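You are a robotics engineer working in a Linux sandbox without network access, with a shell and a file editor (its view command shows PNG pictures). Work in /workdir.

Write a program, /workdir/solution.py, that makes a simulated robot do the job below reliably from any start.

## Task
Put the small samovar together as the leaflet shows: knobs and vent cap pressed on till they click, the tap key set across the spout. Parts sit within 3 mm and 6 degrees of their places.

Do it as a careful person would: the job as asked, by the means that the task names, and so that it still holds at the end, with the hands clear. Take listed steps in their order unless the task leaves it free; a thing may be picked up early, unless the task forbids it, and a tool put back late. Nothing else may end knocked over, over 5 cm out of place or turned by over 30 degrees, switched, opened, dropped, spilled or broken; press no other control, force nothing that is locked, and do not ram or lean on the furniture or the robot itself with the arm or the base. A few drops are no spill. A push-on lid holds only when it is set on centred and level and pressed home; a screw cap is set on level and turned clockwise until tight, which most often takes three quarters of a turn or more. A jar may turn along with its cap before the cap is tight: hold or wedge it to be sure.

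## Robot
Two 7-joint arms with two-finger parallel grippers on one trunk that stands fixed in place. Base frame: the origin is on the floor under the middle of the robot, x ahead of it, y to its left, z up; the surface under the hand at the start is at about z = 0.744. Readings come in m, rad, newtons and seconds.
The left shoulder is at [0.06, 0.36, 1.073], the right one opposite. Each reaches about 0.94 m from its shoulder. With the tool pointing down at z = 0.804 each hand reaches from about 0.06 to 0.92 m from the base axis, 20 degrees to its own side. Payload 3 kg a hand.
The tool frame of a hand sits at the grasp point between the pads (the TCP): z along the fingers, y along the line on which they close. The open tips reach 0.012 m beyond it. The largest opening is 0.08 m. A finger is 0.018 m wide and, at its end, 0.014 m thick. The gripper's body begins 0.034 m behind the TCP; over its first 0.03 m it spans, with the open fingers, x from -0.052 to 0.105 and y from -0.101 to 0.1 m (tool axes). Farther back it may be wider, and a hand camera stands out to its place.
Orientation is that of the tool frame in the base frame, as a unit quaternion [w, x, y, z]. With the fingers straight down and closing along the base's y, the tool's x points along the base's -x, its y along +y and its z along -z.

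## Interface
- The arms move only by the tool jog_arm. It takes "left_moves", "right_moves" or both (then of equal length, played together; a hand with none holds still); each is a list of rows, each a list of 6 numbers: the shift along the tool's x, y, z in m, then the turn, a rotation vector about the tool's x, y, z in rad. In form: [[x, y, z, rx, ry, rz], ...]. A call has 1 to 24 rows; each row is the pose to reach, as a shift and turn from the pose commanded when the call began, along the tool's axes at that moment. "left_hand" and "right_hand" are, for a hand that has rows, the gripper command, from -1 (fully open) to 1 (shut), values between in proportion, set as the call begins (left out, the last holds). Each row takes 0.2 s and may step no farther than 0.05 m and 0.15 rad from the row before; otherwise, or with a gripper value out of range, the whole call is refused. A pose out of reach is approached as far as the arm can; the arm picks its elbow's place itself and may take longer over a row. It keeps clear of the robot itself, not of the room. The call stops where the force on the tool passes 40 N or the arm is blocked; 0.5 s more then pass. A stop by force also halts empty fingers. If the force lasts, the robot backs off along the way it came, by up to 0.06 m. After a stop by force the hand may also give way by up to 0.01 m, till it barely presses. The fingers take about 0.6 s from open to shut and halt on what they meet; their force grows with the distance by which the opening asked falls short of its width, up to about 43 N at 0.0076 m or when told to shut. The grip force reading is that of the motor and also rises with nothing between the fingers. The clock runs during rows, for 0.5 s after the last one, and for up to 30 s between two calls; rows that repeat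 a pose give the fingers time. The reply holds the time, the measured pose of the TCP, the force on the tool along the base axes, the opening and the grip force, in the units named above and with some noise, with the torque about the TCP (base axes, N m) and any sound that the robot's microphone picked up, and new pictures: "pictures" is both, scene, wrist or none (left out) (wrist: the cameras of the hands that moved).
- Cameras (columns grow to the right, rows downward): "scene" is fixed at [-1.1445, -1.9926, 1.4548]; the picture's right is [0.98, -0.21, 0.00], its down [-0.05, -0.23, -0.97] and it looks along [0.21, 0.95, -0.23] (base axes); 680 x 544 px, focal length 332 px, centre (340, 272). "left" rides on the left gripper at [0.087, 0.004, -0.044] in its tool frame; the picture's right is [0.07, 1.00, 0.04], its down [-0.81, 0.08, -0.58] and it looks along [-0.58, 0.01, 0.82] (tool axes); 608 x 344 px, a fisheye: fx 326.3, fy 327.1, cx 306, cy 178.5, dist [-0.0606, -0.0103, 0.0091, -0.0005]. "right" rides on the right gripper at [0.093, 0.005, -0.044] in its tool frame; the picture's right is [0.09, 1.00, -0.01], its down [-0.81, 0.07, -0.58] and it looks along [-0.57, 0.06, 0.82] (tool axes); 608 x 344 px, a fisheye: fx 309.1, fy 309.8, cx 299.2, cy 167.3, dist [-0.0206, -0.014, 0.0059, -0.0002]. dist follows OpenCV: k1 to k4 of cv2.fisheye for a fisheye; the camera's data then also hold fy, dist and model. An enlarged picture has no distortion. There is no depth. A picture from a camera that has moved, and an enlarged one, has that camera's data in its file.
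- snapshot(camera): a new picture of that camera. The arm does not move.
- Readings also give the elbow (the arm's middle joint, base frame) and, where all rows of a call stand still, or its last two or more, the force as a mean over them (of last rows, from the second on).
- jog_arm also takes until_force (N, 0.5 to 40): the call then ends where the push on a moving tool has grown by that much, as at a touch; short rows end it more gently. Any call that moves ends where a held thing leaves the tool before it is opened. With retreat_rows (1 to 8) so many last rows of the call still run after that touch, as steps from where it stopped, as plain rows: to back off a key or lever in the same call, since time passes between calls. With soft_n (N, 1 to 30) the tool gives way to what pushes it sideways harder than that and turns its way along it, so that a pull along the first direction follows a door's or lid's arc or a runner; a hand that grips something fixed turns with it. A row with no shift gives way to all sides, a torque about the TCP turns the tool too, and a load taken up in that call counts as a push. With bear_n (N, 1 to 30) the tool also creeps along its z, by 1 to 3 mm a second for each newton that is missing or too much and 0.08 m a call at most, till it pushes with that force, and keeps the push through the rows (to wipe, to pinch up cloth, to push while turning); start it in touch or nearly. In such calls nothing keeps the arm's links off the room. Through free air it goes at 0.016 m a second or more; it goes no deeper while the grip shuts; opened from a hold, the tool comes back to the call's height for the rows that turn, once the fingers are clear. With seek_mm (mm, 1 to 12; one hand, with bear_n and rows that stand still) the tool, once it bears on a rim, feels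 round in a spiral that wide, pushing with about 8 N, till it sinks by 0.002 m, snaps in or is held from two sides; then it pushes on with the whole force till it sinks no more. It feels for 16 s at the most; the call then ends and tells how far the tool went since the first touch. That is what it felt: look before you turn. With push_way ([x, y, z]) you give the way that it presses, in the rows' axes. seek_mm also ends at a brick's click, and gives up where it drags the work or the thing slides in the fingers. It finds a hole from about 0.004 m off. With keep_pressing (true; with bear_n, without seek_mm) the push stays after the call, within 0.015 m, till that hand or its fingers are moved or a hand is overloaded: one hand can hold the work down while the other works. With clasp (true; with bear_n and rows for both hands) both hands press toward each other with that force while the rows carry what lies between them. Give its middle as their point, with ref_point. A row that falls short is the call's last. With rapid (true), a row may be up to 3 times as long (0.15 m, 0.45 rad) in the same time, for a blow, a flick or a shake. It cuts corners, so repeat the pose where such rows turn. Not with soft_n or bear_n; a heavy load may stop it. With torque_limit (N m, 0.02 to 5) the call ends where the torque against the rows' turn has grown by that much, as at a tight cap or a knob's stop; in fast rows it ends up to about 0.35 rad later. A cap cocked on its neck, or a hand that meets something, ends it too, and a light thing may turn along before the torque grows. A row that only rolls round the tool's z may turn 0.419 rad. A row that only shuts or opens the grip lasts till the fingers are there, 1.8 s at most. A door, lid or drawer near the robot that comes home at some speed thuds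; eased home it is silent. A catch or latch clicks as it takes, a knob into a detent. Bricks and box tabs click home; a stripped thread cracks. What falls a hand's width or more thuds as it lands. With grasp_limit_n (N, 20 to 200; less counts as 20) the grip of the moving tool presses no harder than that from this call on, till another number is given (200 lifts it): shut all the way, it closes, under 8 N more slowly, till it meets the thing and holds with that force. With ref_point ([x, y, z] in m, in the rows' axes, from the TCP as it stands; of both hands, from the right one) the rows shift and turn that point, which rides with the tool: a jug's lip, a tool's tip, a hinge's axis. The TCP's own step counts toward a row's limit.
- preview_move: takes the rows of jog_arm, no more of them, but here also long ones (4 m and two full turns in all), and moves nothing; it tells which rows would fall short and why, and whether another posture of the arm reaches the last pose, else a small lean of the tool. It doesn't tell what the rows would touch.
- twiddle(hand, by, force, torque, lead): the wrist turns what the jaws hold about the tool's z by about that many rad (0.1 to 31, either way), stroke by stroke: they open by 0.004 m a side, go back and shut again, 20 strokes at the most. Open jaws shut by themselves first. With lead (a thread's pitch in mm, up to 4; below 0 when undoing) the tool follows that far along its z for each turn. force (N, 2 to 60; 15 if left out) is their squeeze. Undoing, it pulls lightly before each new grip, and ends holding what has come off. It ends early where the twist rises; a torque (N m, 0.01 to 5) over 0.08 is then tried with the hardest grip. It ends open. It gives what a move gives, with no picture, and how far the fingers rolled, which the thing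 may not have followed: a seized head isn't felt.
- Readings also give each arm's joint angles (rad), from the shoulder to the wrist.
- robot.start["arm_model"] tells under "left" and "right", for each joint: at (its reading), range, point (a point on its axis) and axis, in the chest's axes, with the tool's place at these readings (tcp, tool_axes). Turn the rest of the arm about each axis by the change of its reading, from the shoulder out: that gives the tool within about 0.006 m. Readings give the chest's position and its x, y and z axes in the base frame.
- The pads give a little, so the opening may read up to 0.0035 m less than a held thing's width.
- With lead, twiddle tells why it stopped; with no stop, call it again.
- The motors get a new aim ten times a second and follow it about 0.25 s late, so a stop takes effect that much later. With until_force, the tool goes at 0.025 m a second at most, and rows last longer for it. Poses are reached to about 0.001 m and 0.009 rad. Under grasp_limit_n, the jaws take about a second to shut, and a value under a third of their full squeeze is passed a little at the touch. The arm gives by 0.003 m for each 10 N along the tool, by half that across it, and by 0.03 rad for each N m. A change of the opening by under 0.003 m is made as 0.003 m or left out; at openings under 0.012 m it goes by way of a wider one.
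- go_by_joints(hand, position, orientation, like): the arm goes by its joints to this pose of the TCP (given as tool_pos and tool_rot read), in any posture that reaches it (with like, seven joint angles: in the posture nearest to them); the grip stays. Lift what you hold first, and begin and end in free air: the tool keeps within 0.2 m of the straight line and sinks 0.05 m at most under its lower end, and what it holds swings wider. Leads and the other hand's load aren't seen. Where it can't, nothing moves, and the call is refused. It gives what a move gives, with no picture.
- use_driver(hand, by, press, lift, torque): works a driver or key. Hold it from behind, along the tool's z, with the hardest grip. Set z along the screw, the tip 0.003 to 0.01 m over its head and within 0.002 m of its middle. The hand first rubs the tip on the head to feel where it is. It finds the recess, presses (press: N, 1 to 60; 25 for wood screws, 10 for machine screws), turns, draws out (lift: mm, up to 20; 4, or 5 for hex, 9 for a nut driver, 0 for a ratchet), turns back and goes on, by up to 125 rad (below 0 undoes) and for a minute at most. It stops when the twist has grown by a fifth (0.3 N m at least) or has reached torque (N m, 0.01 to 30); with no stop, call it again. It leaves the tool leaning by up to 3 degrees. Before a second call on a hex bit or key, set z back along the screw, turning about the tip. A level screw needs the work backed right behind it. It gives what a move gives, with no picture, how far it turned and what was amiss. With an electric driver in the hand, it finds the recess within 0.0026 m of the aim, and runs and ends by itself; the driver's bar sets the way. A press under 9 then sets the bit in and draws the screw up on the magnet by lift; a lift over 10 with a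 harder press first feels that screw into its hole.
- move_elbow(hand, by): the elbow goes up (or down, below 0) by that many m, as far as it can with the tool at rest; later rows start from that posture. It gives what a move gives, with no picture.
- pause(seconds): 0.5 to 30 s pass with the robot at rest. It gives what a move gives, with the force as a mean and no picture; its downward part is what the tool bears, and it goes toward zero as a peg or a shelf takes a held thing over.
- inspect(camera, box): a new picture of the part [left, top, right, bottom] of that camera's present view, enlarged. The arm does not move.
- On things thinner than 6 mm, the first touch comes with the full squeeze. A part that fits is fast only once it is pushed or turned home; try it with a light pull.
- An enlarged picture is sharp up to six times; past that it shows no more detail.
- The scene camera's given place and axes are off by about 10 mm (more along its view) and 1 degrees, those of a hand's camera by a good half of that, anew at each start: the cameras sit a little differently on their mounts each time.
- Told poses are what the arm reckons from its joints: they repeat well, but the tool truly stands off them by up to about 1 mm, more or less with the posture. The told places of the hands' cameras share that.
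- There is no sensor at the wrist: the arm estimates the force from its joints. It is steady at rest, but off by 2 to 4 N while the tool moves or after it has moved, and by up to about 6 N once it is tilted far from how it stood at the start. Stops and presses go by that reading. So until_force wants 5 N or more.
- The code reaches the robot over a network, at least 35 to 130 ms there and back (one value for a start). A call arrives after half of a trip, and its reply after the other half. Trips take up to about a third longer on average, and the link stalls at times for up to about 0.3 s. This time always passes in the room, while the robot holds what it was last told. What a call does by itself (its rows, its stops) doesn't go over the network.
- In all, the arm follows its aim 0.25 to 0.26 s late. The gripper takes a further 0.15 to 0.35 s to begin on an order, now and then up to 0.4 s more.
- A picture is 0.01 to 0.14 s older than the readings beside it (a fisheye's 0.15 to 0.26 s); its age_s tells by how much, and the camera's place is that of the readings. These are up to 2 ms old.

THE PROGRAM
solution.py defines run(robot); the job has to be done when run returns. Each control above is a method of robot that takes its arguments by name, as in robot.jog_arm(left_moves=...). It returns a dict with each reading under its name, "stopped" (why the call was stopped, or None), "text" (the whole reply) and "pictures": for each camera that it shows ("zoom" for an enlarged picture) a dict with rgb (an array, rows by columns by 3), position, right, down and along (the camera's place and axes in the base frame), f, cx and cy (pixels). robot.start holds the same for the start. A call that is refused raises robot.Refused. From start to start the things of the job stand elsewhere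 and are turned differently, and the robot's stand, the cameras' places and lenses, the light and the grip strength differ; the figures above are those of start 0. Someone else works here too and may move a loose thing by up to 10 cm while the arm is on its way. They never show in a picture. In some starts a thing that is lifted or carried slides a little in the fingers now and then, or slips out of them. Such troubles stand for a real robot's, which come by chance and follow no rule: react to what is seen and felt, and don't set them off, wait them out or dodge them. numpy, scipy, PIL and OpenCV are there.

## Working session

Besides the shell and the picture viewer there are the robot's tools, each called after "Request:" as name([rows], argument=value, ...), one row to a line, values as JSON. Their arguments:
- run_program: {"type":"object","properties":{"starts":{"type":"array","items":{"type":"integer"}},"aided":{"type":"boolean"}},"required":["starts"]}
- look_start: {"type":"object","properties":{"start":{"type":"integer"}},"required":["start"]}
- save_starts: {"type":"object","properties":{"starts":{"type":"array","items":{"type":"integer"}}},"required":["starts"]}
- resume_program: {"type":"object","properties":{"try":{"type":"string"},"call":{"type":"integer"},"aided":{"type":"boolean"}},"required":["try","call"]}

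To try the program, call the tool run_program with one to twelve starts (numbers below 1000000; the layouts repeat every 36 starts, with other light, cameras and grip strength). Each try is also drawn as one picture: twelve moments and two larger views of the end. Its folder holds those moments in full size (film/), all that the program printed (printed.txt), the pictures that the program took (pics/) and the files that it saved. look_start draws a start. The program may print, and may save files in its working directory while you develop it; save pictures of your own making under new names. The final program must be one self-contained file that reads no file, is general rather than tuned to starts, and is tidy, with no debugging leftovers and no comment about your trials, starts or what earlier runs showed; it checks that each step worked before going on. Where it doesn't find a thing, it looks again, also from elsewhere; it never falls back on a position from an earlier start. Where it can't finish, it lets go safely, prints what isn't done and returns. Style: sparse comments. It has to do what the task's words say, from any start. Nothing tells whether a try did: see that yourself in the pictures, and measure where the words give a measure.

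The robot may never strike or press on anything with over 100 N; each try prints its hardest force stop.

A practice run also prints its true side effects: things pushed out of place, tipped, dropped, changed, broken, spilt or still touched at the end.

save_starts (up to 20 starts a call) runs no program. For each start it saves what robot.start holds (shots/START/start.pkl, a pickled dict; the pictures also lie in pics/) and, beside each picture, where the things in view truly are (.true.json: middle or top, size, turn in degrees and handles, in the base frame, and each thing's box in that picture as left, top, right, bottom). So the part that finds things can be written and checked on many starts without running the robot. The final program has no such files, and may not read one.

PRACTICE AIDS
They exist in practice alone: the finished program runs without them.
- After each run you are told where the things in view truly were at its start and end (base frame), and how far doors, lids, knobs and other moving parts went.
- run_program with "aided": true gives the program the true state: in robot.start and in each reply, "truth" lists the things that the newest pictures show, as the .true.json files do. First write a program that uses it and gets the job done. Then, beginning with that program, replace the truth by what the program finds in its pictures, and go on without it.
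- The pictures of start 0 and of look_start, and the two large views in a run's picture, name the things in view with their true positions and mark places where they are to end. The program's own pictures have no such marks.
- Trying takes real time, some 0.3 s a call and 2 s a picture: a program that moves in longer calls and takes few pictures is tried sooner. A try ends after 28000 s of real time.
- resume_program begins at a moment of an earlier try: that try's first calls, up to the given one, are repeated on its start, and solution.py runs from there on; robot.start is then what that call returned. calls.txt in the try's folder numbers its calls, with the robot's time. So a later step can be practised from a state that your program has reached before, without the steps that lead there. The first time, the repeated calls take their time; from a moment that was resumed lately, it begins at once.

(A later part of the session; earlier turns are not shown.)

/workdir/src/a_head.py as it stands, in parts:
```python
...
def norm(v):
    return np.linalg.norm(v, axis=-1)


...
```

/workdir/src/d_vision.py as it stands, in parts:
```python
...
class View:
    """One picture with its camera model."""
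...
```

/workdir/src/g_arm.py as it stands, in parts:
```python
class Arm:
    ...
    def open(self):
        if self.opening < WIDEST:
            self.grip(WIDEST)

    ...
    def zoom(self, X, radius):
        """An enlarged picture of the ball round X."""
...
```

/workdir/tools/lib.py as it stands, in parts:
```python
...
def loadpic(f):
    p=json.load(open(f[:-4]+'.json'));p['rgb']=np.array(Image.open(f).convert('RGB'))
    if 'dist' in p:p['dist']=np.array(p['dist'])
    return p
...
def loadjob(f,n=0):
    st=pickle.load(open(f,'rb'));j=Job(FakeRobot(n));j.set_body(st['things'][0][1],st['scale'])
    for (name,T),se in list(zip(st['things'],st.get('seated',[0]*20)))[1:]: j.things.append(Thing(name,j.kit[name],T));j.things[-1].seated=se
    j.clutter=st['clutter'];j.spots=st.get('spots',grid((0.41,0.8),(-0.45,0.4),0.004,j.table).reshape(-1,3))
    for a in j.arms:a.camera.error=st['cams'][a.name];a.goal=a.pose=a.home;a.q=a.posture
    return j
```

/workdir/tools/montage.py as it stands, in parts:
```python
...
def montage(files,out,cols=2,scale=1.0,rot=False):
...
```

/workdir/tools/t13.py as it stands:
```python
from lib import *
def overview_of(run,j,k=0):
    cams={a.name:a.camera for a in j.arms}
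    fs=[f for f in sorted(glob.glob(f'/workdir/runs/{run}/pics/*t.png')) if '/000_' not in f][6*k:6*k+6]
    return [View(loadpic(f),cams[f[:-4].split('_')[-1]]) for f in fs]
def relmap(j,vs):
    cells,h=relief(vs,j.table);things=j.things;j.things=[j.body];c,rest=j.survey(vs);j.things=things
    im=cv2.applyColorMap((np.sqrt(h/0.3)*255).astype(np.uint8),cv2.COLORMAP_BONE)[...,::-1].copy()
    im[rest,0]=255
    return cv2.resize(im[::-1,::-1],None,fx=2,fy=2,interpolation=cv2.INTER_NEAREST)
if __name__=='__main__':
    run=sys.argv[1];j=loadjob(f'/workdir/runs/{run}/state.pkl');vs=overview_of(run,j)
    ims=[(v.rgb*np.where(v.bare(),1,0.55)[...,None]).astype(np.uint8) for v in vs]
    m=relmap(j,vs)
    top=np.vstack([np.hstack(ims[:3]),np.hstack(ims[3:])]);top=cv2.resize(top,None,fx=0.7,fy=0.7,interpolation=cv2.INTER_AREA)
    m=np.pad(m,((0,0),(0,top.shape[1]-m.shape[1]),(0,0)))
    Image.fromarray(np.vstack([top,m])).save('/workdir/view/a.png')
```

```bash
cd /workdir && cat src/i_plan.py
```

```text
# ---------------------------------------------------------------- planning

Plan = namedtuple("Plan", "arm grip roll goal opening rough cost")
APPROACH = 50 * MM
HOVER = 12 * MM


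def backed(T, distance=APPROACH):
    return shifted(T, -distance * T[:3, 2])


def standing(T):
    return abs(T[2, 2]) > np.cos(25 * DEG)


def grips(room, thing, goal, rough):
    """Tool poses in the part's frame that close across its axis, as deep as they can, at several leans.

    Each comes with a roll of the open hand, which the part follows as the fingers shut.
    """
    upright = min(thing.T[2, 2], goal[2, 2]) > 0.9
    if upright:
        leans = np.arange(-60, 61, 10) if rough else np.arange(-30, 31, 10)
    else:
        leans = np.r_[-150:-29:15, 30:151:15] if rough else np.r_[-135:-34:10, 35:136:10]
    rolls = (0, 22, -22) if upright and rough and thing.name != "lid" else (0,)
    for flip, lean, roll in itertools.product((0,) if upright or rough else (0, np.pi), leans, rolls):
        R = rot_z(flip) @ rot_y(-lean * DEG) @ DOWN
        G = backed(frame(thing.size("grip") * UP, R), 3 * MM)
        G = shifted(G, max(0, thing.size("floor") - carry(G, FINGERTIPS)[:, 2].min()) * UP)
        for T in (thing.T, goal):
            ground = carry(T, thing.shape.corners)[:, 2].min()
            G = shifted(G, max(0, ground + 1.3 * MM - carry(T @ G, FINGERTIPS)[:, 2].min()) * T[2, :3])
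        if thing.name == "lid":
            basket = room.kit["basket"].corners - 4 * MM * UP
            G = shifted(G, max(0, -28.5 * MM - carry(inv(G), basket)[:, 2].min()) / -R[2, 2] * UP)
        if (thing.T @ G)[2, 2] < (-0.45 if rough and not roll else -0.6) and (goal @ G)[2, 2] < 0.1:
            yield shifted(G, 3 * MM * bool(roll) * UP), frame(R=rot_x(roll * DEG))


def spins(thing, T, rough=False):
    """Turns in a thing's own frame that make no difference to the grip, or that a rough grip may ignore."""
    angles = np.arange(0, 360, 15) * DEG
    if standing(T):
        return np.array([spun(a) for a in angles[::12 if thing.name == "key" and not rough else 1]])
    if not rough:
        return np.eye(4)[None]
    angles = angles if thing.shape.radius < 16 * MM else angles[::12]
    return np.array([inv(T) @ nudged(T, thing.size("grip") * UP, np.r_[0, 0, 0, 0, 0, a]) for a in angles])


def reach_cost(arm, poses):
    room = arm.room_at(poses)
    twist = arm.chain.stance(poses)[:, 6] - heading((poses[:, :3, 3] - arm.chain.shoulder).T)
    return np.where(room > 0.07, (np.maximum(0.4 - room, 0) / 0.2) ** 2 + 0.2 * twist ** 2, np.inf)


def pose_costs(room, poses, opening, obstacles, rise):
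    """What each arm makes of each tool pose."""
    flat = poses.reshape(-1, 4, 4)
    costs = np.array([np.maximum(reach_cost(arm, flat), reach_cost(arm, frame(rise * UP) @ flat))
                      for arm in room.arms])
    costs += (np.arccos(np.clip(-flat[:, 2, 2], -1, 1)) / (45 * DEG)) ** 2
    wrists = flat[:, None, :3, 3] - np.array([0.135, 0.19, 0.245])[:, None] * flat[:, None, :3, 2]
    costs[:, obstacles.gap(wrists, 0.06).min(1) < 0.055] = np.inf
    for k in np.flatnonzero(np.isfinite(costs).any(0)):
        gap = min(obstacles.hand_gap(backed(flat[k], d), opening) for d in (0, APPROACH / 2))
        if gap < 1.5 * MM:
            costs[:, k] = np.inf
        else:
            sideways = obstacles.hand_gap(shifted(flat[k], 6 * MM * UP), opening)
            costs[:, k] += max(0, 4 - gap / MM) ** 2 / 4 + max(0, 14 - sideways / MM) ** 2 / 30
            costs[:, k] += 5 * sum(np.less(apart(flat[k], T), (20 * MM, 25 * DEG)).all() for T in room.spurned)
    return costs.reshape(2, *poses.shape[:2])


def plan_move(room, thing, goal, limit=np.inf, rough=False):
    """The best way to take a thing to a goal pose in one go, or None."""
    holds, rolls = np.reshape(list(grips(room, thing, goal, rough)), (-1, 2, 4, 4)).swapaxes(0, 1)
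    if not len(holds):
        return None
    obstacles = room.obstacles(thing)
    opening = thing.opening + 7 * MM * (rough and not standing(thing.T))
    first, last = spins(thing, thing.T, rough), spins(thing, goal, rough and goal is thing.T)
    picks, places = thing.T @ first @ (holds @ rolls)[:, None], goal @ last @ holds[:, None]
    blind = (places @ room.arms[0].mount)[..., 2, 3] < goal[2, 3] + 25 * MM
    cost = (pose_costs(room, picks, opening, obstacles, 0.03)[..., None]
            + (pose_costs(room, places, opening, obstacles, thing.size("travel")) + 2 * blind)[:, :, None])
    cost += 8 * np.abs(rolls[:, 1, 2, None, None])
    if thing.name == "lid":
        between_pins = np.abs(first[:, 0, 0] * first[:, 0, 1]) > 0.4
        cost[:, :, ~np.diag(between_pins)] = np.inf
    best = None
    for _ in range(30 if rough else 14):
        a, h, i, j = np.unravel_index(cost.argmin(), cost.shape)
        if not cost[a, h, i, j] < (best.cost if best else limit):
            break
        plan = Plan(room.arms[a], first[i] @ holds[h], rolls[h], goal @ last[j] @ inv(first[i]), opening, rough,
                    cost[a, h, i, j])
        picking, placing = rehearse(room, thing, plan, obstacles)
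        if plan.cost + picking + placing < (best.cost if best else limit):
            best = plan._replace(cost=plan.cost + picking + placing)
        cost[a, h, i, j] = np.inf
        cost[a, h, i] += picking
        cost[a, :, i] += 0.3 * bool(picking)
        cost[a, :, :, j] += 0.6 * bool(placing)
    return best


def pick_poses(room, thing, plan):
    pick = thing.T @ plan.grip @ plan.roll
    return backed(pick), pick, shifted(pick, room.rise(thing, thing.T) * UP)


def place_poses(room, thing, goal, grip):
    place = goal @ grip
    return shifted(place, room.rise(thing, goal) * UP), place, backed(place)


def rehearse(room, thing, plan, obstacles):
    """The added costs of getting to the thing and of carrying it on."""
    arm = plan.arm
    picking, placing = pick_poses(room, thing, plan), place_poses(room, thing, plan.goal, plan.grip)

    def roomy(poses):
        return all(obstacles.hand_gap(T, plan.opening) > 1.4 * MM for T in stroke(*poses))

    there = roomy(picking) and room.route(arm, arm.home, arm.posture, picking, plan.opening, obstacles)
    if not there:
        return np.inf, 0
    load = carry(inv(plan.grip), thing.shape.cloud)
    for k, start in enumerate((picking[-1], backed(picking[-1]))):
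        on = (roomy(placing) and roomy((picking[-1], start))
              and room.route(arm, start, there.end, placing, thing.size("width"), obstacles, load))
        if on:
            return 1.5 * (there.swing is not None), 1.5 * (on.swing is not None) + k
    return 0, np.inf


def plan_detour(room, thing, seats, limit, rough):
    """A move to a free spot from which the thing is easier to fit, or None."""
    if not plan_move(room, thing, thing.T, rough=rough):
        return None
    clear = cKDTree(room.obstacles(thing).points[:, :2]).query(room.spots[:, :2])[0] - thing.shape.radius
    merit = 3 * np.minimum(clear, 0.09) - norm((room.spots[:, :2] - (0.52, 0)) * (1, 0.4))
    merit[clear < 0.015] = -np.inf
    merit -= 0.15 * norm(room.spots - thing.middle)
    tilt = angle(thing.T[:3, 2], UP)
    if tilt > 160 * DEG and not rough:
        tilt = sorted(PARTS[thing.name].rests)[1] * DEG
    for _ in range(6):
        if not np.isfinite(merit.max(initial=-np.inf)):
            break
        spot = room.spots[merit.argmax()]
        merit[norm(room.spots - spot) < 0.1] = -np.inf
        if tilt < 25 * DEG:
            yaws = (0, 90, 45, -45) if thing.name in KEYED else (0,)
            goals = [frame(spot, seats[0][:3, :3]) @ spun(yaw * DEG) for yaw in yaws]
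        else:
            goals = [thing.shape.lying(spot, yaw * DEG, tilt) for yaw in (180, 135, 225, 90, 270)]
        for goal in goals:
            now, thing.T = thing.T, goal
            onward = tilt > 160 * DEG or any(plan_move(room, thing, seat, limit) for seat in seats)
            thing.T = now
            plan = onward and plan_move(room, thing, goal, rough=rough)
            if plan:
                return plan
    return None


def plan_step(room, loose, seats):
    """The thing to take next and the plan for it, which is None if there is no way."""
    plans = [(plan_move(room, thing, seat), thing) for thing in loose for seat in seats]
    plan, thing = min(plans, key=lambda p: p[0].cost if p[0] else np.inf)
    if plan:
        return thing, plan.cost > 10 and plan_detour(room, thing, seats, plan.cost - 3, False) or plan
    for rough, thing in itertools.product((False, True), loose):
        plan = plan_detour(room, thing, seats, np.inf, rough)
        if plan:
            break
    return thing, plan


def plan_shift(room, loose):
    """A new pose for the body at which one of the loose things can be fitted, or None."""
    body, origin = room.body, room.body.T
    outline = np.r_[body.shape.cloud, room.kit["trim"].cloud]
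    room.clutter = room.clutter[norm((room.clutter - origin[:3, 3])[:, :2]) > 0.09]
    others = cKDTree(np.concatenate([room.clutter] + [thing.cloud for thing in room.things if not thing.seated]))
    options = []
    for step, yaw in itertools.product(disc_grid(0.17, 0.04), (0, 0.5, -0.5, 1, -1)):
        goal = shifted(origin, np.r_[step, 0]) @ spun(yaw)
        away = min(norm(thing.middle - goal[:3, 3]) for thing in loose)
        crowding = sum(max(0, 0.17 - norm(thing.middle - goal[:3, 3])) for thing in room.things if not thing.seated)
        astray = max(norm(goal[:2, 3] - (0.62, 0)), 0.12)
        if astray < 0.3 and norm(room.spots - goal[:3, 3]).min() < CELL:
            options.append((0.6 * norm(step) + 0.04 * abs(yaw) + astray + crowding - min(away, 0.3), goal))
    tried = [origin]
    for _, goal in sorted(options, key=lambda option: option[0]):
        way = np.concatenate([carry(T, outline) for T in stroke(origin, between(origin, goal, 0.5), goal)[1:]])
        if (all(apart(goal, T)[0] > 0.02 for T in tried) and len(tried) < 20
                and others.query(way, distance_upper_bound=0.01)[0].min() > 8 * MM):
            tried.append(goal)
            room.move_body(goal)
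            plan = plan_step(room, loose, room.seats(loose[0].name))[1]
            room.move_body(origin)
            if plan:
                return goal
    return None
```

```bash
cd /workdir && cat src/j_job.py; cat tools/x_debug.py
```

```text
# ---------------------------------------------------------------- the job

class Job(Room):
    """Takes the parts one by one to their seats."""

    def assemble(self):
        self.look_round()
        for name in STEPS:
            self.persist(name)
        key = self.named("key")[0]
        self.things.remove(key)
        if not self.search_seats("key"):
            self.add(key)
        elif self.undone():
            self.persist("key")

    def undone(self):
        return [name for k, name in enumerate(STEPS)
                if sum(thing.seated for thing in self.named(name)) < STEPS[:k + 1].count(name)]

    def look_round(self):
        for offset in (0, 0.04, -0.04):
            overview = self.measure_body(offset)
            if overview:
                return self.take_stock(overview)
        raise Failed("the body was not found")

    def persist(self, name):
        for attempt in range(10):
            try:
                return self.fit(name)
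            except Failed as trouble:
                print(f"{name}: {trouble}")
                self.put_back()
                if isinstance(trouble, Lost):
                    self.search(name, 0.04 * ((attempt + 1) % 3 - 1))
        raise Failed(f"the {name} could not be fitted")

    def put_back(self):
        """Sets down whatever a hand still holds, if possible where it came from."""
        for arm in self.arms:
            for _ in range(2):
                with contextlib.suppress(Failed):
                    if arm.load:
                        self.set_down(arm, arm.origin)
            if arm.load:
                arm.run([shifted(arm.goal, (self.table - arm.goal[2, 3]) * UP)], until_force=8)
                self.things.remove(self.release(arm))

    def stand_back(self):
        self.put_back()
        for arm in self.arms:
            self.park(arm)

    def search(self, name, offset):
        """Looks everything over after something has moved or fallen."""
        if name in self.wanted() and self.search_seats(name):
            return
        overview = self.overview(offset)
        self.follow_body(overview)
        self.take_stock(overview)
        for lid in self.named("lid"):
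            for turns in ((20, -20), (80, 60, 100), (-80, -60, -100)):
                if lid.seated and name in self.wanted():
                    top = carry(lid.T, 13 * MM * lid.shape.scale * UP)
                    view = self.peer(top, 0.09, 0.3, lid, turns)
                    thing = view and self.identify([name], top, view, radius=0.06)
                    if thing and thing.sure:
                        self.add(thing)

    def search_seats(self, name):
        """Whether a part that isn't known to be anywhere is on a seat of its own."""
        shape = self.kit[name]
        for seat in self.seats(name):
            thing = Thing(name, shape, seat)
            view = self.peer(carry(seat, 2 * shape.middle), shape.radius + 35 * MM, 0.25, name == "lid" and thing)
            if view is None:
                continue
            guesses = [shifted(seat @ spun(a * DEG), z * UP) for z in np.arange(0, thing.size("travel"), 3 * MM)
                       for a in range(0, 360 // KEYED.get(name, 360), 15)]
            others = self.around(thing.middle, 0.05)
            thing.T, thing.score = locate(shape, guesses, [view], 3 * MM, (1, 1, 3, 2, 2, 10), others=others)
            if thing.sure:
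                self.add(thing)
                return True
        return False

    def seats(self, name):
        """The free seats for a part."""
        host, places = SEATS[name]
        host = self.named(host)[0]
        poses = [host.T @ frame(np.array(p) * MM * host.shape.scale) for p in places]
        taken = [thing.T for thing in self.named(name) if thing.seated]
        return [T for T in poses if all(apart(T, other)[0] > 0.02 for other in taken)]

    def in_place(self, thing):
        """Whether a part sits as it should, or only needs pressing."""
        for seat in self.seats(thing.name):
            T = inv(seat) @ thing.T
            if thing.name in CLICKS:
                settled = T[2, 3] < thing.size("travel") + MM and angle(T[:3, 2], UP) < 12 * DEG
            else:
                settled = abs(T[2, 3]) < 2 * MM and angle(T[:3, 2], UP) < 3 * DEG
            folds = KEYED.get(thing.name, 0)
            if settled and norm(T[:2, 3]) < 2.5 * MM and abs(wrap(folds * heading(T[:, 0]))) <= folds * 3.5 * DEG:
                return True
        return False

    def fit(self, name):
        for _ in range(5):
            loose = [thing for thing in self.named(name) if not thing.seated]
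            if not loose:
                raise Lost("it is not to be seen")
            thing = next(filter(self.in_place, loose), None)
            if thing:
                thing.seated = name not in CLICKS or self.push_home(thing)
            else:
                thing, plan = plan_step(self, loose, self.seats(name))
                if plan is None:
                    self.shift_body(plan_shift(self, loose))
                    continue
                self.pick(thing, plan)
                if self.on_table(plan.goal):
                    self.set_down(plan.arm, plan.goal, plan.rough)
                else:
                    self.insert(plan.arm, plan.goal)
            if thing.seated:
                thing.score = 1.0
                return
        raise Failed("it does not sit right")

    def shift_body(self, goal):
        """Lifts the body a little by its chimney and stands it at the goal."""
        if goal is None:
            raise Lost("no way was found to bring it to its seat")
        body, lift, opening = self.body, 7 * MM * UP, 48 * MM
        for lean, arm, turn in itertools.product((0, 15), self.nearest_arms(body.middle), (0, 45, -45, 90, -90)):
            R = rot_z(arm.bearing(body.middle) + turn * DEG) @ rot_y(-lean * DEG) @ DOWN
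            take = frame(carry(body.T, 2 * body.shape.middle), R)
            put = goal @ inv(body.T) @ take
            poses = backed(take), take, shifted(take, lift), shifted(put, lift), put, backed(put)
            if self.route(arm, arm.home, arm.posture, poses, opening, self.obstacles()):
                break
        else:
            raise Failed("the body bars the way and is out of reach")
        self.approach(arm, opening, *poses)
        stop = arm.run([take], 10 * MM, until_force=12)
        if not stop:
            arm.grip(0, grasp_limit_n=45)
            stop = arm.run(poses[2:3], 3 * MM) or arm.run(poses[3:4], 8 * MM) or arm.run([put], 2 * MM)
            T = arm.pose @ inv(take) @ body.T
            self.move_body(frame(np.r_[T[:2, 3], self.table], rot_z(heading(T[:, 0]))))
            arm.grip(opening)
        arm.run([backed(arm.goal)], 15 * MM)
        if stop:
            raise Lost("the body did not get to its new place")
        self.follow_body()

    def picture_of(self, arm, thing, focus, span):
        """A new picture, and what may hide the thing in it."""
        view = arm.zoom(focus, span)
        return view, self.around(focus, 0.05, thing) + [(Fingers(arm.width), view.told @ inv(arm.mount))]

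    def approach(self, arm, opening, *poses):
        self.make_way(arm)
        arm.grip(opening)
        self.spurned.append(poses[1])
        if not self.go(arm, *poses):
            self.park(arm, 0.05)
            if not self.go(arm, *poses):
                raise Failed("the arm found no way to it")
        self.spurned.pop()

    def pick(self, thing, plan):
        arm = plan.arm
        self.approach(arm, plan.opening, *pick_poses(self, thing, plan))
        view, others = self.picture_of(arm, thing, thing.middle, thing.shape.radius + 12 * MM)
        T, support = locate(thing.shape, [thing.T], [view], 12 * MM, ON_TABLE, others=others)
        other = support < 0.8 and self.identify([thing.name], thing.spot, view, without=thing)
        if other and other.score > support + 0.06:
            T, support = other.T, other.score
        if support < 0.5:
            self.things.remove(thing)
            raise Lost("it is no longer where it was")
        (shift, turn), thing.T = apart(thing.T, T), T
        if shift > 4 * MM or turn > 8 * DEG:
            raise Failed("it has shifted")
        target = T @ plan.grip @ plan.roll
        stop = arm.run([backed(target, 0.8 * APPROACH)]) or arm.run([target], 10 * MM, until_force=12)
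        if stop or not arm.reach(target, 0.8 * MM):
            self.spurned.append(target)
            arm.run([backed(target)])
            raise Lost("the fingers met something on the way down")
        arm.grip(0, grasp_limit_n=45)
        arm.load, arm.hold, arm.origin = thing, plan.roll @ inv(arm.pose) @ T, T
        arm.held_width = arm.width if plan.rough else thing.size("width")
        self.check_load(arm)
        arm.run([shifted(arm.goal, self.rise(thing, T) * UP)], 15 * MM)
        self.check_load(arm)

    def check_load(self, arm):
        empty = arm.squeeze < 10 or arm.width < 1.5 * MM
        if empty or not -4 * MM < arm.width - arm.held_width < 2 * MM:
            self.things.remove(arm.load if empty else self.release(arm))
            arm.load = None
            raise Lost("it is not in the fingers")

    def release(self, arm):
        thing, arm.load = arm.load, None
        thing.T = arm.pose @ arm.hold
        arm.grip(arm.width + 10 * MM)
        arm.run([backed(arm.goal)], 15 * MM)
        return thing

    def look_at_load(self, arm):
        """Measures how the part sits in the fingers."""
        thing = arm.load
        thing.T = arm.pose @ arm.hold
        view, others = self.picture_of(arm, thing, thing.middle, thing.shape.radius + 10 * MM)
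        tool = others[-1][1]
        guesses = [tool @ frame(d * MM * UP, rot_y(a * DEG)) @ arm.hold
                   for a in (0, -5, 5, -11, 11, -18, 18) for d in (0, 4)]
        T, support = locate(thing.shape, guesses, [view], 6 * MM, (2, 1, 2, 3, 5, 2), False, tool[:3, :3], others)
        if support > 0.45:
            arm.hold = inv(tool) @ T
        thing.T = tool @ arm.hold

    def look_at_seat(self, arm, goal):
        """The goal pose anew, where a picture shows well what the part goes on."""
        thing = arm.load
        thing.T = arm.pose @ arm.hold
        host = self.named(SEATS[thing.name][0])[0]
        mouth = goal[:3, 3] + 0.5 * thing.size("travel") * UP
        if angle(arm.view_from(arm.pose).eye - mouth, UP) > 84 * DEG:
            return goal
        view, others = self.picture_of(arm, host, mouth, 0.05)
        T, support = locate(host.shape, [host.T], [view], 4 * MM, (2, 2, 0.2, 0.01, 0.01, 1), others=others)
        if support > 0.55:
            goal, host.T = T @ inv(host.T) @ goal, T
        return goal

    def carry_over(self, arm, goal):
        poses = place_poses(self, arm.load, goal, inv(arm.hold))
        there = False
        try:
            there = self.go(arm, *poses) or (not arm.run([backed(arm.goal)], until_force=12) and self.go(arm, *poses))
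        finally:
            arm.rest()
            self.check_load(arm)
            self.spurned += [] if there else [poses[1]]
        if not there:
            raise Failed("the arm found no way to carry it")

    def set_down(self, arm, goal, rough=True):
        self.carry_over(arm, goal)
        if not rough:
            self.look_at_load(arm)
        target = goal @ inv(arm.hold)
        arm.run([shifted(target, self.rise(arm.load, goal) * UP)])
        arm.run([shifted(target, -MM * UP)], 3 * MM, until_force=7)
        self.check_load(arm)
        thing = self.release(arm)
        self.things.remove(thing)
        thing.T = goal
        found = self.identify([thing.name], thing.spot, arm.zoom(thing.middle, thing.shape.radius + 20 * MM))
        if found is None:
            raise Lost("it did not stay where it was set down")
        self.add(found)

    def insert(self, arm, goal):
        thing = arm.load
        travel = thing.size("travel")
        self.carry_over(arm, goal)
        arm.clicked = False
        for aside in [np.zeros(3)] * 2 + [rot_z(a * DEG)[0] * 2 * MM for a in (0, 180, 60, 240, 120, 300)]:
            goal = self.look_at_seat(arm, goal)
            target = self.line_up(arm, shifted(goal, aside), travel)
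            depths = np.r_[2:9:2, 12:travel / MM:5, travel / MM + np.r_[2:11:2]] * MM
            arm.run([shifted(arm.goal, -d * UP) for d in depths], until_force=7)
            short = arm.pose[2, 3] - target[2, 3]
            if arm.clicked or (thing.name in CLICKS and -3 * MM < short < travel - MM):
                thing.seated = self.press(arm, target)
                break
            self.check_load(arm)
            if -3 * MM < short < 2 * MM:
                break
            arm.run([shifted(arm.goal, (travel + 30 * MM - short) * UP)], 10 * MM)
            if short < 0:
                raise Lost("its seat is not where it was")
        else:
            self.spurned.append(target)
            raise Lost("it would not go in")
        self.release(arm)
        thing.T = goal
        if not thing.seated:
            self.look_at_result(arm, thing)

    def line_up(self, arm, goal, travel):
        """Brings the part just over its seat. Gives the tool pose with the part home."""
        for _ in range(3):
            self.check_load(arm)
            self.look_at_load(arm)
            target = goal @ inv(arm.hold)
            if norm((arm.pose - target)[:2, 3]) < 4 * MM and apart(arm.pose, target)[1] < 3 * DEG:
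                break
            arm.run([shifted(target, (travel + HOVER) * UP)], until_force=12)
        above = shifted(target, (travel + 4 * MM) * UP)
        arm.run([above], 8 * MM)
        arm.reach(above, 0.6 * MM)
        return target

    def look_at_result(self, arm, thing):
        view, others = self.picture_of(arm, thing, thing.middle, thing.shape.radius + 10 * MM)
        guesses = [shifted(thing.T, z * MM * UP) for z in (0, 3, 6)]
        thing.T, support = locate(thing.shape, guesses, [view], 3 * MM, (1.5, 1.5, 2, 2, 2, 4), others=others)
        if support < 0.5:
            self.things.remove(thing)
            raise Lost("it is not seen on its seat")

    def press(self, arm, target):
        """Pushes down harder and harder till the part clicks, then eases off. Whether it clicked."""
        start, idle = arm.goal, arm.force[2]
        for extra in np.arange(-3, 10, 3) * MM:
            depth = start[2, 3] - target[2, 3] + extra
            if depth > 0 and (arm.clicked or arm.force[2] - idle > 29 or arm.run([shifted(start, -depth * UP)], MM)):
                break
        arm.run([shifted(start, (arm.pose[2, 3] - start[2, 3]) * UP)], 3 * MM)
        return arm.clicked

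    def push_home(self, thing):
        """Presses a part that stands on its pin with the shut fingertips. Whether it is home."""
        seat = min(self.seats(thing.name), key=lambda T: apart(T, thing.T)[0])
        plan = plan_move(self, thing, seat) or plan_move(self, thing, seat, rough=True)
        if plan is None:
            raise Failed("no way was found to press it")
        arm, R = plan.arm, (plan.goal @ plan.grip)[:3, :3]
        tip = R @ np.array([np.clip(-40 * R[2, 0], -6, 6), 0, 12]) * MM
        target = frame(carry(seat, 2 * thing.shape.middle) - tip, R)
        above = shifted(target, 25 * MM * UP)
        self.approach(arm, 0, above, shifted(target, 12 * MM * UP))
        arm.clicked = False
        arm.run([shifted(target, -3 * MM * UP)], 3 * MM, until_force=7)
        clicked = self.press(arm, target)
        arm.run([above, backed(above, 25 * MM)], 15 * MM)
        thing.T = seat
        if not clicked:
            arm.grip(thing.opening)
            self.look_at_result(arm, thing)
        return clicked or thing.T[2, 3] - seat[2, 3] < MM


def run(robot):
    job = Job(robot)
    try:
        job.assemble()
    except (Failed, robot.Refused) as trouble:
        print(f"Stopped: {trouble}. Not done: {', '.join(job.undone())}.")
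    else:
        print("The samovar is put together.")
    job.stand_back()
import pickle as _pk, time as _tm, traceback as _tb
from PIL import Image as _Im
np.set_printoptions(precision=4,suppress=True,linewidth=200)
_L=open('log.txt','w');_S=dict(n=0,job=None,truth=None,call=0,t=0)
def log(*a): print('[%d %.0fs]'%(_S['call'],_S['t']),*a,file=_L,flush=True)
def _d(A,B):
    return 'd=%s r=%s'%(np.round((B[:3,3]-A[:3,3])*1000,1),np.round(rotvec(B[:3,:3]@A[:3,:3].T)/DEG,1))
class _R:
    def __init__(s,r): s.r=r;s.start=r.start;s.Refused=r.Refused
    def __getattr__(s,n):
        def f(**k):
            r=getattr(s.r,n)(**k);_S['call']+=1;_S['t']=r.get('time_s',_S['t'])
            extra=[l for l in r['text'].splitlines() if not l.startswith(('left_','right_','time_s','chest','truth','stops so far')) and 'joints allow a turn' not in l]
            extra=[l.split('; the commanded')[0].replace('the force on the tool changed by as much as was asked','TOUCH').replace(' hand out of reach, approached as far as the arm can','SHORT') for l in extra]
            if n not in('snapshot','inspect') and (extra or n=='go_by_joints' or 'bear_n' in k or k.get('until_force',12)!=12 or 'grasp_limit_n' in k):
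                h=k.get('hand','left' if 'left_moves' in k else 'right')
                log('   ',n[:3],h[0],' '.join('%s=%s'%(a[:5],b) for a,b in k.items() if a in('until_force','bear_n','seek_mm','grasp_limit_n','soft_n')),r[h+'_tool_pos'],'F',r[h+'_force'],'w',r[h+'_grip_width'],r[h+'_gripper_force'],' | '.join(extra)[:200])
            return r
        return f
_loc=locate
def locate(shape,guesses,views,radius,doubt,level=True,axes=np.eye(3),others=(),**k):
    T,s=_loc(shape,guesses,views,radius,doubt,level,axes,others,**k)
    who=_tb.extract_stack()[-2].name
    if who not in('identify','sighting'):
        name=[n for n,x in _S['job'].kit.items() if x is shape][0];v=views[0];_S['n']+=1
        log('  fit%03d'%_S['n'],who,name,'sup %.2f'%s,_d(guesses[0],T))
        im=v.rgb.copy();t=Trace(shape,T,v,others)
        for q,o in zip(t.uv,t.weight):cv2.circle(im,tuple(np.round(q*16).astype(int)),14,(0,255,0) if o==1 else (0,200,255),-1,cv2.LINE_AA,4)
        _Im.fromarray(im).save('fit%03d.jpg'%_S['n'],quality=90)
    return T,s
_pm=plan_step
def plan_step(room,loose,seats):
    t=_tm.process_time();thing,p=_pm(room,loose,seats)
    log('  plan',thing.name,thing.middle,'->',p and p.goal[:3,3],p and p.rough,p and '%s cost %.1f lean %.0f/%.0f'%(p.arm.name,p.cost,angle((thing.T@p.grip)[:3,2],-UP)/DEG,angle((p.goal@p.grip)[:3,2],-UP)/DEG),'%.1fs'%(_tm.process_time()-t));return thing,p
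def _wrap(cls,n,show=lambda s,r:''):
    f=getattr(cls,n)
    def g(s,*a,**k):
        try:r=f(s,*a,**k)
        except Failed as e: log(n,'FAILED',e);raise
        if show(s,r) is not None:log(n,*[x for x in a if isinstance(x,str)],show(s,r))
        return r
    setattr(cls,n,g)
def _state(s,name):
    _pk.dump(dict(things=[(t.name,t.T) for t in s.things],seated=[t.seated for t in s.things],scale=s.body.shape.scale,cams={a.name:a.camera.error for a in s.arms},clutter=s.clutter,spots=s.spots),open(name,'wb'))
def _stock(s,r):
    _state(s,'state.pkl' if not _S.get('st') else 'state%d.pkl'%_S['call']);_S['st']=1
    return ' '.join('%s %.2f'%(t.name,t.score) for t in s.things)
_press=Job.press
def press(s,arm,target):
    log('  press short %.1f'%((arm.pose-target)[2,3]/MM));r=_press(s,arm,target);log('  pressed',r,_d(target,arm.pose),arm.force);return r
Job.press=press
_wrap(Job,'shift_body');_wrap(Job,'search_seats',lambda s,r:r);_wrap(Job,'fit');_wrap(Job,'take_stock',_stock);_wrap(Job,'identify',lambda s,r:r and '%s %.2f %s tilt %.0f'%(r.name,r.score,r.middle,angle(r.T[:3,2],UP)/DEG))
_init=Job.__init__
def _i(s,r):_init(s,r);_S['job']=s
Job.__init__=_i
_run=run
def run(robot):
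    try:_run(_R(robot))
    except Exception: log(_tb.format_exc());print('CRASH',_tb.format_exc().splitlines()[-1])
    if _S['job'] and _S['job'].body:_state(_S['job'],'end.pkl')
```

```bash
cd /workdir && ls runs/014_start0 | head -40; ls runs/014_start0/pics | wc -l; head -c 6000 runs/014_start0/log.txt
```

```text
calls.txt
end.pkl
film
film.png
fit001.jpg
fit002.jpg
fit003.jpg
fit004.jpg
fit005.jpg
fit006.jpg
fit007.jpg
fit008.jpg
fit009.jpg
fit010.jpg
fit011.jpg
fit012.jpg
fit013.jpg
fit014.jpg
fit015.jpg
fit016.jpg
fit017.jpg
fit018.jpg
fit019.jpg
fit020.jpg
fit021.jpg
log.txt
pics
printed.txt
solution.py
state.pkl
state169.pkl
state226.pkl
state280.pkl
state344.pkl
state401.pkl
state462.pkl
state518.pkl
state579.pkl
state636.pkl
state696.pkl
452
[3 9s]     go_ l  [0.3303, 0.56, 1.1198] F [0.4, -1.1, 0.3] w 0.0799 0.1 
[15 30s]     go_ l  [0.3299, 0.5603, 1.1194] F [-0.8, -1.4, 0.6] w 0.0799 0.1 
[42 72s]     go_ r  [0.3298, -0.5598, 1.1198] F [3.0, -0.7, 0.3] w 0.0799 0.0 
[60 98s] identify lid 0.83 [ 0.7656 -0.0128  0.7584] tilt 0
[62 109s]     go_ l  [0.3306, 0.5603, 1.1203] F [0.3, -0.8, 1.8] w 0.0799 0.0 
[65 113s] identify crown 0.87 [ 0.6119 -0.4109  0.7745] tilt 0
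[69 123s] identify damper 0.87 [ 0.5434 -0.1971  0.7565] tilt 0
[72 129s] identify basket 0.83 [ 0.5716 -0.0027  0.7745] tilt 0
[75 135s] identify knob 0.80 [ 0.5475 -0.2529  0.753 ] tilt 90
[78 141s] identify key 0.84 [ 0.796  -0.4965  0.7711] tilt 0
[81 147s] identify cap 0.88 [ 0.498  -0.3444  0.7516] tilt 0
[84 152s] identify knob 0.82 [ 0.7889 -0.4208  0.753 ] tilt 90
[84 152s] take_stock body 1.00 lid 0.83 crown 0.87 damper 0.87 basket 0.83 knob 0.80 key 0.84 cap 0.88 knob 0.82
[84 152s]   plan key [ 0.796  -0.4965  0.7711] -> [ 0.6603 -0.1985  0.8185] False right cost 0.8 lean 20/20 0.4s
[88 158s]   fit001 pick key sup 0.85 d=[-0.8 -0.1 -0. ] r=[ 0. -0.  0.]
[91 164s]     jog r grasp=45 [0.7942, -0.4975, 0.7799] F [2.1, -0.2, -0.6] w 0.031 42.8 
[93 167s]     jog r  [0.7677, -0.4389, 0.8831] F [3.9, -1.0, 0.5] w 0.0 32.7 heard: thud | stopped in row 6 (right hand): the held thing left the tool
[94 168s] fit FAILED it is not in the fingers
[98 174s]   fit002 search_seats key sup 0.33 d=[-1.   2.1 -0.7] r=[  0.9  -0.6 133.2]
[98 174s] search_seats key False
[110 197s]     go_ l  [0.3302, 0.5598, 1.1198] F [-1.2, -1.4, 1.7] w 0.0799 0.0 
[120 208s]   fit003 follow_body body sup 0.82 d=[ 0.2 -0.4 -0. ] r=[-0.  -0.  12.1]
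[169 328s] take_stock body 1.00 lid 0.83 crown 0.87 damper 0.87 basket 0.83 knob 0.80 cap 0.88 knob 0.82
[169 328s] fit FAILED it is not to be seen
[172 335s]   fit004 search_seats key sup 0.29 d=[-1.3  2.6 -0.9] r=[  0.4  -0.1 136.5]
[172 335s] search_seats key False
[174 340s]     go_ r  [0.3301, -0.5599, 1.12] F [3.0, -1.0, 0.0] w 0.0799 0.1 
[185 359s]     go_ l  [0.3305, 0.56, 1.1198] F [-0.6, -0.3, 1.0] w 0.0799 0.0 
[195 371s]   fit005 follow_body body sup 0.78 d=[-0.1 -0.2 -0. ] r=[-0. -0. 12.]
[226 436s] take_stock body 1.00 lid 0.83 crown 0.87 damper 0.87 basket 0.83 knob 0.80 cap 0.88 knob 0.82
[226 436s] fit FAILED it is not to be seen
[229 441s]   fit006 search_seats key sup 0.30 d=[ 0.2 -1.9 -1.5] r=[ -0.3  -0.3 136.9]
[229 441s] search_seats key False
[231 446s]     go_ r  [0.3298, -0.5597, 1.1199] F [2.9, 0.7, -0.1] w 0.0799 0.2 
[242 466s]     go_ l  [0.3303, 0.5603, 1.1198] F [0.1, -0.3, 1.5] w 0.0799 0.1 
[254 483s]   fit007 follow_body body sup 0.82 d=[0.2 0.8 0. ] r=[ 0.   0.  11.9]
[280 534s] take_stock body 1.00 lid 0.83 crown 0.87 damper 0.87 basket 0.83 knob 0.80 cap 0.88 knob 0.82
[280 534s] fit FAILED it is not to be seen
[283 540s]   fit008 search_seats key sup 0.26 d=[-0.6  2.3  1.3] r=[  0.6  -0.5 135.1]
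[283 540s] search_seats key False
[295 563s]     go_ l  [0.3301, 0.5605, 1.1198] F [-1.4, -0.6, 0.9] w 0.0799 0.0 
[305 575s]   fit009 follow_body body sup 0.80 d=[-0.  -0.9 -0. ] r=[-0.  -0.  12.1]
[344 655s] take_stock body 1.00 lid 0.83 crown 0.87 damper 0.87 basket 0.83 knob 0.80 cap 0.88 knob 0.82
[344 655s] fit FAILED it is not to be seen
[347 662s]   fit010 search_seats key sup 0.33 d=[ 0.5 -1.3 -2.4] r=[ -0.3  -1.  134.9]
[347 662s] search_seats key False
[349 672s]     go_ r  [0.3303, -0.5599, 1.1197] F [0.5, 1.1, -0.3] w 0.0799 0.0 
[360 691s]     go_ l  [0.3306, 0.5603, 1.1196] F [0.2, 1.1, 0.2] w 0.0799 0.0 
[370 703s]   fit011 follow_body body sup 0.78 d=[ 0.1  0.3 -0. ] r=[-0. -0. 12.]
[401 770s] take_stock body 1.00 lid 0.83 crown 0.87 damper 0.87 basket 0.83 knob 0.80 cap 0.88 knob 0.82
[401 770s] fit FAILED it is not to be seen
[404 775s]   fit012 search_seats key sup 0.23 d=[ 0.4 -2.1 -1.9] r=[ -0.8   1.2 152.1]
[404 775s] search_seats key False
[406 780s]     go_ r  [0.3301, -0.56, 1.1201] F [2.7, 1.0, -0.1] w 0.0799 0.1 
[417 800s]     go_ l  [0.3304, 0.5601, 1.1191] F [-0.3, -0.9, -0.1] w 0.0799 0.1 
[429 817s]   fit013 follow_body body sup 0.82 d=[-0.2  0.4  0. ] r=[ 0.  -0.  11.9]
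[462 883s] take_stock body 1.00 lid 0.83 crown 0.87 damper 0.87 basket 0.83 knob 0.80 cap 0.88 knob 0.82
[462 883s] fit FAILED it is not to be seen
[465 893s]   fit014 search_seats key sup 0.26 d=[-0.6  2.   1.1] r=[  0.5  -0.  135.3]
[465 893s] search_seats key False
[477 916s]     go_ l  [0.3302, 0.5599, 1.1198] F [0.2, -1.1, 0.8] w 0.0799 0.0 
[487 928s]   fit015 follow_body body sup 0.80 d=[-0.3 -0.1 -0. ] r=[-0.  -0.  12.1]
[518 989s] take_stock body 1.00 lid 0.83 crown 0.87 damper 0.87 basket 0.83 knob 0.80 cap 0.88 knob 0.82
[518 989s] fit FAILED it is not to be seen
[521 1002s]   fit016 search_seats key sup 0.24 d=[-1.2  2.5 -0.6] r=[  0.7  -0.8 134.2]
[521 1002s] search_seats key False
[523 1012s]     go_ r  [0.3295, -0.56, 1.1203] F [3.2, -1.9, 1.2] w 0.0799 0.1 
[534 1032s]     go_ l  [0.3302, 0.5602, 1.1199] F [-1.0, 0.7, 1.8] w 0.0799 0.0 
[544 1044s]   fit017 follow_body body sup 0.78 d=[ 0.1 -0.3 -0. ] r=[-0. -0. 12.]
[579 1130s] take_stock body 1.00 lid 0.83 crown 0.87 damper 0.87 basket 0.83 knob 0.80 cap 0.88 knob 0.82
[579 1130s] fit FAILED it is not to be seen
[583 1141s]   fit018 search_seats key sup 0.31 d=[ 0.5 -1.1 -2.5] r=[  1.   -2.4 133.1]
[583 1141s] search_seats key False
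[595 1165s]     go_ l  [0.3303, 0.5601, 1.1202] F [-0.4, -1.0, 1.2] w 0.0799 0.0 
[607 1182s]   fit019 follow_body body sup 0.82 d=[0.2 0.1 0. ] r=[ 0.  0. 12.]
[633 1245s]     go_ r  [0.3304, -0.5597, 1.1201] F [2.1, -1.4, 0.4] w 0.0799 0.0 
[636 1252s] take_stock body 1.00 lid 0.83 crown 0.87 damper 0.87 basket 0.83 knob 0.80 cap 0.88 knob 0.82
[636 1252s] fit FAILED it is not to be seen
[640 1265s]   fit020 search_seats key sup 0.26 d=[-1.3  2.6 -1. ] r=[  1.   -1.2 132.9]
[640 1265s] search_seats key False
[652 1288s]     go_ l  [0.3308, 0.5605, 1.1199] F [0.0, -0.8, 0.6] w 0.0799 0.1 
[662 1300s]   fit021 follow_
```

```bash
cd /workdir && cat tools/lib.py tools/ed.py tools/montage.py tools/t14.py; ls tools
```

```text
import pickle,glob,sys,json,time,os
for _f in sorted(glob.glob('/workdir/src/*.py')): exec(compile(open(_f).read(),_f,'exec'))
from PIL import Image
sys.path.insert(0,'/workdir/tools')
from montage import montage
np.set_printoptions(precision=4,suppress=True,linewidth=160)
def loadpic(f):
    p=json.load(open(f[:-4]+'.json'));p['rgb']=np.array(Image.open(f).convert('RGB'))
    if 'dist' in p:p['dist']=np.array(p['dist'])
    return p
def draw(v,items,k=1,others=()):
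    im=cv2.resize(v.rgb,None,fx=k,fy=k,interpolation=cv2.INTER_CUBIC)
    for shape,T in items:
        t=Trace(shape,T,v,others)
        for q,o in zip(t.uv,t.weight):
            cv2.circle(im,tuple(np.round(((q+0.5)*k-0.5)*16).astype(int)),14,(0,255,0) if o==1 else (0,200,255),-1,cv2.LINE_AA,4)
    return im
def truth(s):
    seen={}
    for c in ['scene','left','right']:
        for t in json.load(open(f'/workdir/shots/{s}/pics/000_{c}.true.json'))['things']: seen[(t['name'],tuple(t['centre']))]=t
    return list(seen.values())
def survey(s,run='008',cams=None):
    cams=cams or dict(left=Camera(),right=Camera())
    return [View(loadpic(f),cams[f[:-4].split('_')[-1]]) for f in sorted(glob.glob(f'/workdir/runs/{run}_start{s}/pics/*t.png')) if '/000_' not in f]
def body_truth(s):
    b=[t for t in truth(s) if t['name']=='samovar body'][0];sc=b['size'][2]/0.2181;h=(b['yaw']-90)*DEG
    return np.array(b['centre'][:2])-0.037*sc*np.array([np.cos(h),np.sin(h)]),h,sc,b['foot_top_z'][0]
class FakeRobot:
    def __init__(s,n): s.start=pickle.load(open(f'/workdir/shots/{n}/start.pkl','rb'))
def loadjob(f,n=0):
    st=pickle.load(open(f,'rb'));j=Job(FakeRobot(n));j.set_body(st['things'][0][1],st['scale'])
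    for (name,T),se in list(zip(st['things'],st.get('seated',[0]*20)))[1:]: j.things.append(Thing(name,j.kit[name],T));j.things[-1].seated=se
    j.clutter=st['clutter'];j.spots=st.get('spots',grid((0.41,0.8),(-0.45,0.4),0.004,j.table).reshape(-1,3))
    for a in j.arms:a.camera.error=st['cams'][a.name];a.goal=a.pose=a.home;a.q=a.posture
    return j
def sub(p,*pairs):
    p='/workdir/'+p;s=open(p).read()
    for a,b in zip(pairs[::2],pairs[1::2]):
        assert s.count(a)==1,(p,s.count(a),a)
        s=s.replace(a,b)
    open(p,'w').write(s)
def span(p,a,b,new):
    p='/workdir/'+p;s=open(p).read();i=s.index(a);j=s.index(b,i) if b else len(s)
    open(p,'w').write(s[:i]+new+s[j:])
import sys
from PIL import Image
def montage(files,out,cols=2,scale=1.0,rot=False):
    ims=[Image.open(f).convert('RGB') if isinstance(f,str) else Image.fromarray(f) for f in files]
    ims=[i.resize((int(i.width*scale),int(i.height*scale)),Image.LANCZOS) for i in ims]
    if rot: ims=[i.rotate(180) for i in ims]
    w=max(i.width for i in ims);h=max(i.height for i in ims)
    rows=(len(ims)+cols-1)//cols
    M=Image.new('RGB',(w*cols,h*rows))
    for k,i in enumerate(ims): M.paste(i,((k%cols)*w,(k//cols)*h))
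    M.save(out)
if __name__=='__main__':
    montage(sys.argv[5:],sys.argv[1],int(sys.argv[2]),float(sys.argv[3]),sys.argv[4]=='1')
from t13 import *
run='013_start2'
j=loadjob(f'/workdir/runs/{run}/state.pkl');vs=overview_of(run,j)
ims=[]
def zooms(run,X,cam):
    for f in sorted(glob.glob(f'/workdir/runs/{run}/pics/*zoom.json')):
        p=json.load(open(f))
        if norm(np.cross(X-np.array(p['position']),p['along']))<0.03: yield f,View(loadpic(f[:-5]+'.png'),cam)
for cam,spot,name in[(1,(0.874,-0.276),'crown'),(0,(0.677,0.332),'cap')]:
  for f,v in list(zooms(run,np.r_[spot,j.table+0.02],j.arms[cam].camera))[:2]:
    sh=j.kit[name];g=[sh.lying(np.r_[spot,j.table],0,0)]
    T,s=locate(sh,g,[v],18*MM,ON_TABLE);th=Thing(name,sh,T)
    inside=v.silhouette(sh,T)>0
    print(f[-14:],name,T[:3,3],s,on_bare(th.cloud,vs),np.median(v.rgb[inside],0),np.median(v.rgb[~inside],0))
    ims.append(draw(v,[(sh,T)]))
Image.fromarray(np.hstack(ims)).resize((340*len(ims),340)).save('/workdir/view/a.png')
P0.pkl
P1.pkl
base0.py
build.py
e_stock.py
ed.py
exp.py
fitgeo.py
geo.py
lathe_old.py
lib.py
mkstates.py
montage.py
states
t1.py
t10.py
t11.py
t12.py
t12b.py
t13.py
t14.py
t15.py
t16.py
t17.py
t2.py
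t3.py
t4.py
t5.py
t6.py
t7.py
t8.py
t9.py
x_debug.py
x_stock.py
x_survey.py
```

```bash
cd /workdir/tools && cat t13.py && cat > t18.py <<'E'
from lib import *
def zooms(run,X,cams,tol=0.03):
    for f in sorted(glob.glob(f'/workdir/runs/{run}/pics/*zoom.json')):
        p=json.load(open(f))
        if norm(np.cross(X-np.array(p['position']),p['along']))<tol: yield f,View(loadpic(f[:-5]+'.png'),cams)
if __name__=='__main__':
    run='014_start0'
    j=loadjob(f'/workdir/runs/{run}/state169.pkl')
    X=np.array([0.769,-0.439,j.table+0.01])
    L=list(zooms(run,X,j.arms[1].camera,0.045));print([f[-12:] for f,v in L])
    montage([v.rgb for f,v in L[:8]],'/workdir/view/a.png',4,0.5)
E
python t18.py
```

```text
from lib import *
def overview_of(run,j,k=0):
    cams={a.name:a.camera for a in j.arms}
    fs=[f for f in sorted(glob.glob(f'/workdir/runs/{run}/pics/*t.png')) if '/000_' not in f][6*k:6*k+6]
    return [View(loadpic(f),cams[f[:-4].split('_')[-1]]) for f in fs]
def relmap(j,vs):
    cells,h=relief(vs,j.table);things=j.things;j.things=[j.body];c,rest=j.survey(vs);j.things=things
    im=cv2.applyColorMap((np.sqrt(h/0.3)*255).astype(np.uint8),cv2.COLORMAP_BONE)[...,::-1].copy()
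    im[rest,0]=255
    return cv2.resize(im[::-1,::-1],None,fx=2,fy=2,interpolation=cv2.INTER_NEAREST)
if __name__=='__main__':
    run=sys.argv[1];j=loadjob(f'/workdir/runs/{run}/state.pkl');vs=overview_of(run,j)
    ims=[(v.rgb*np.where(v.bare(),1,0.55)[...,None]).astype(np.uint8) for v in vs]
    m=relmap(j,vs)
    top=np.vstack([np.hstack(ims[:3]),np.hstack(ims[3:])]);top=cv2.resize(top,None,fx=0.7,fy=0.7,interpolation=cv2.INTER_AREA)
    m=np.pad(m,((0,0),(0,top.shape[1]-m.shape[1]),(0,0)))
    Image.fromarray(np.vstack([top,m])).save('/workdir/view/a.png')
['57_zoom.json', '05_zoom.json', '63_zoom.json', '41_zoom.json', '05_zoom.json', '58_zoom.json', '28_zoom.json', '88_zoom.json', '49_zoom.json', '09_zoom.json', '73_zoom.json', '30_zoom.json']
```

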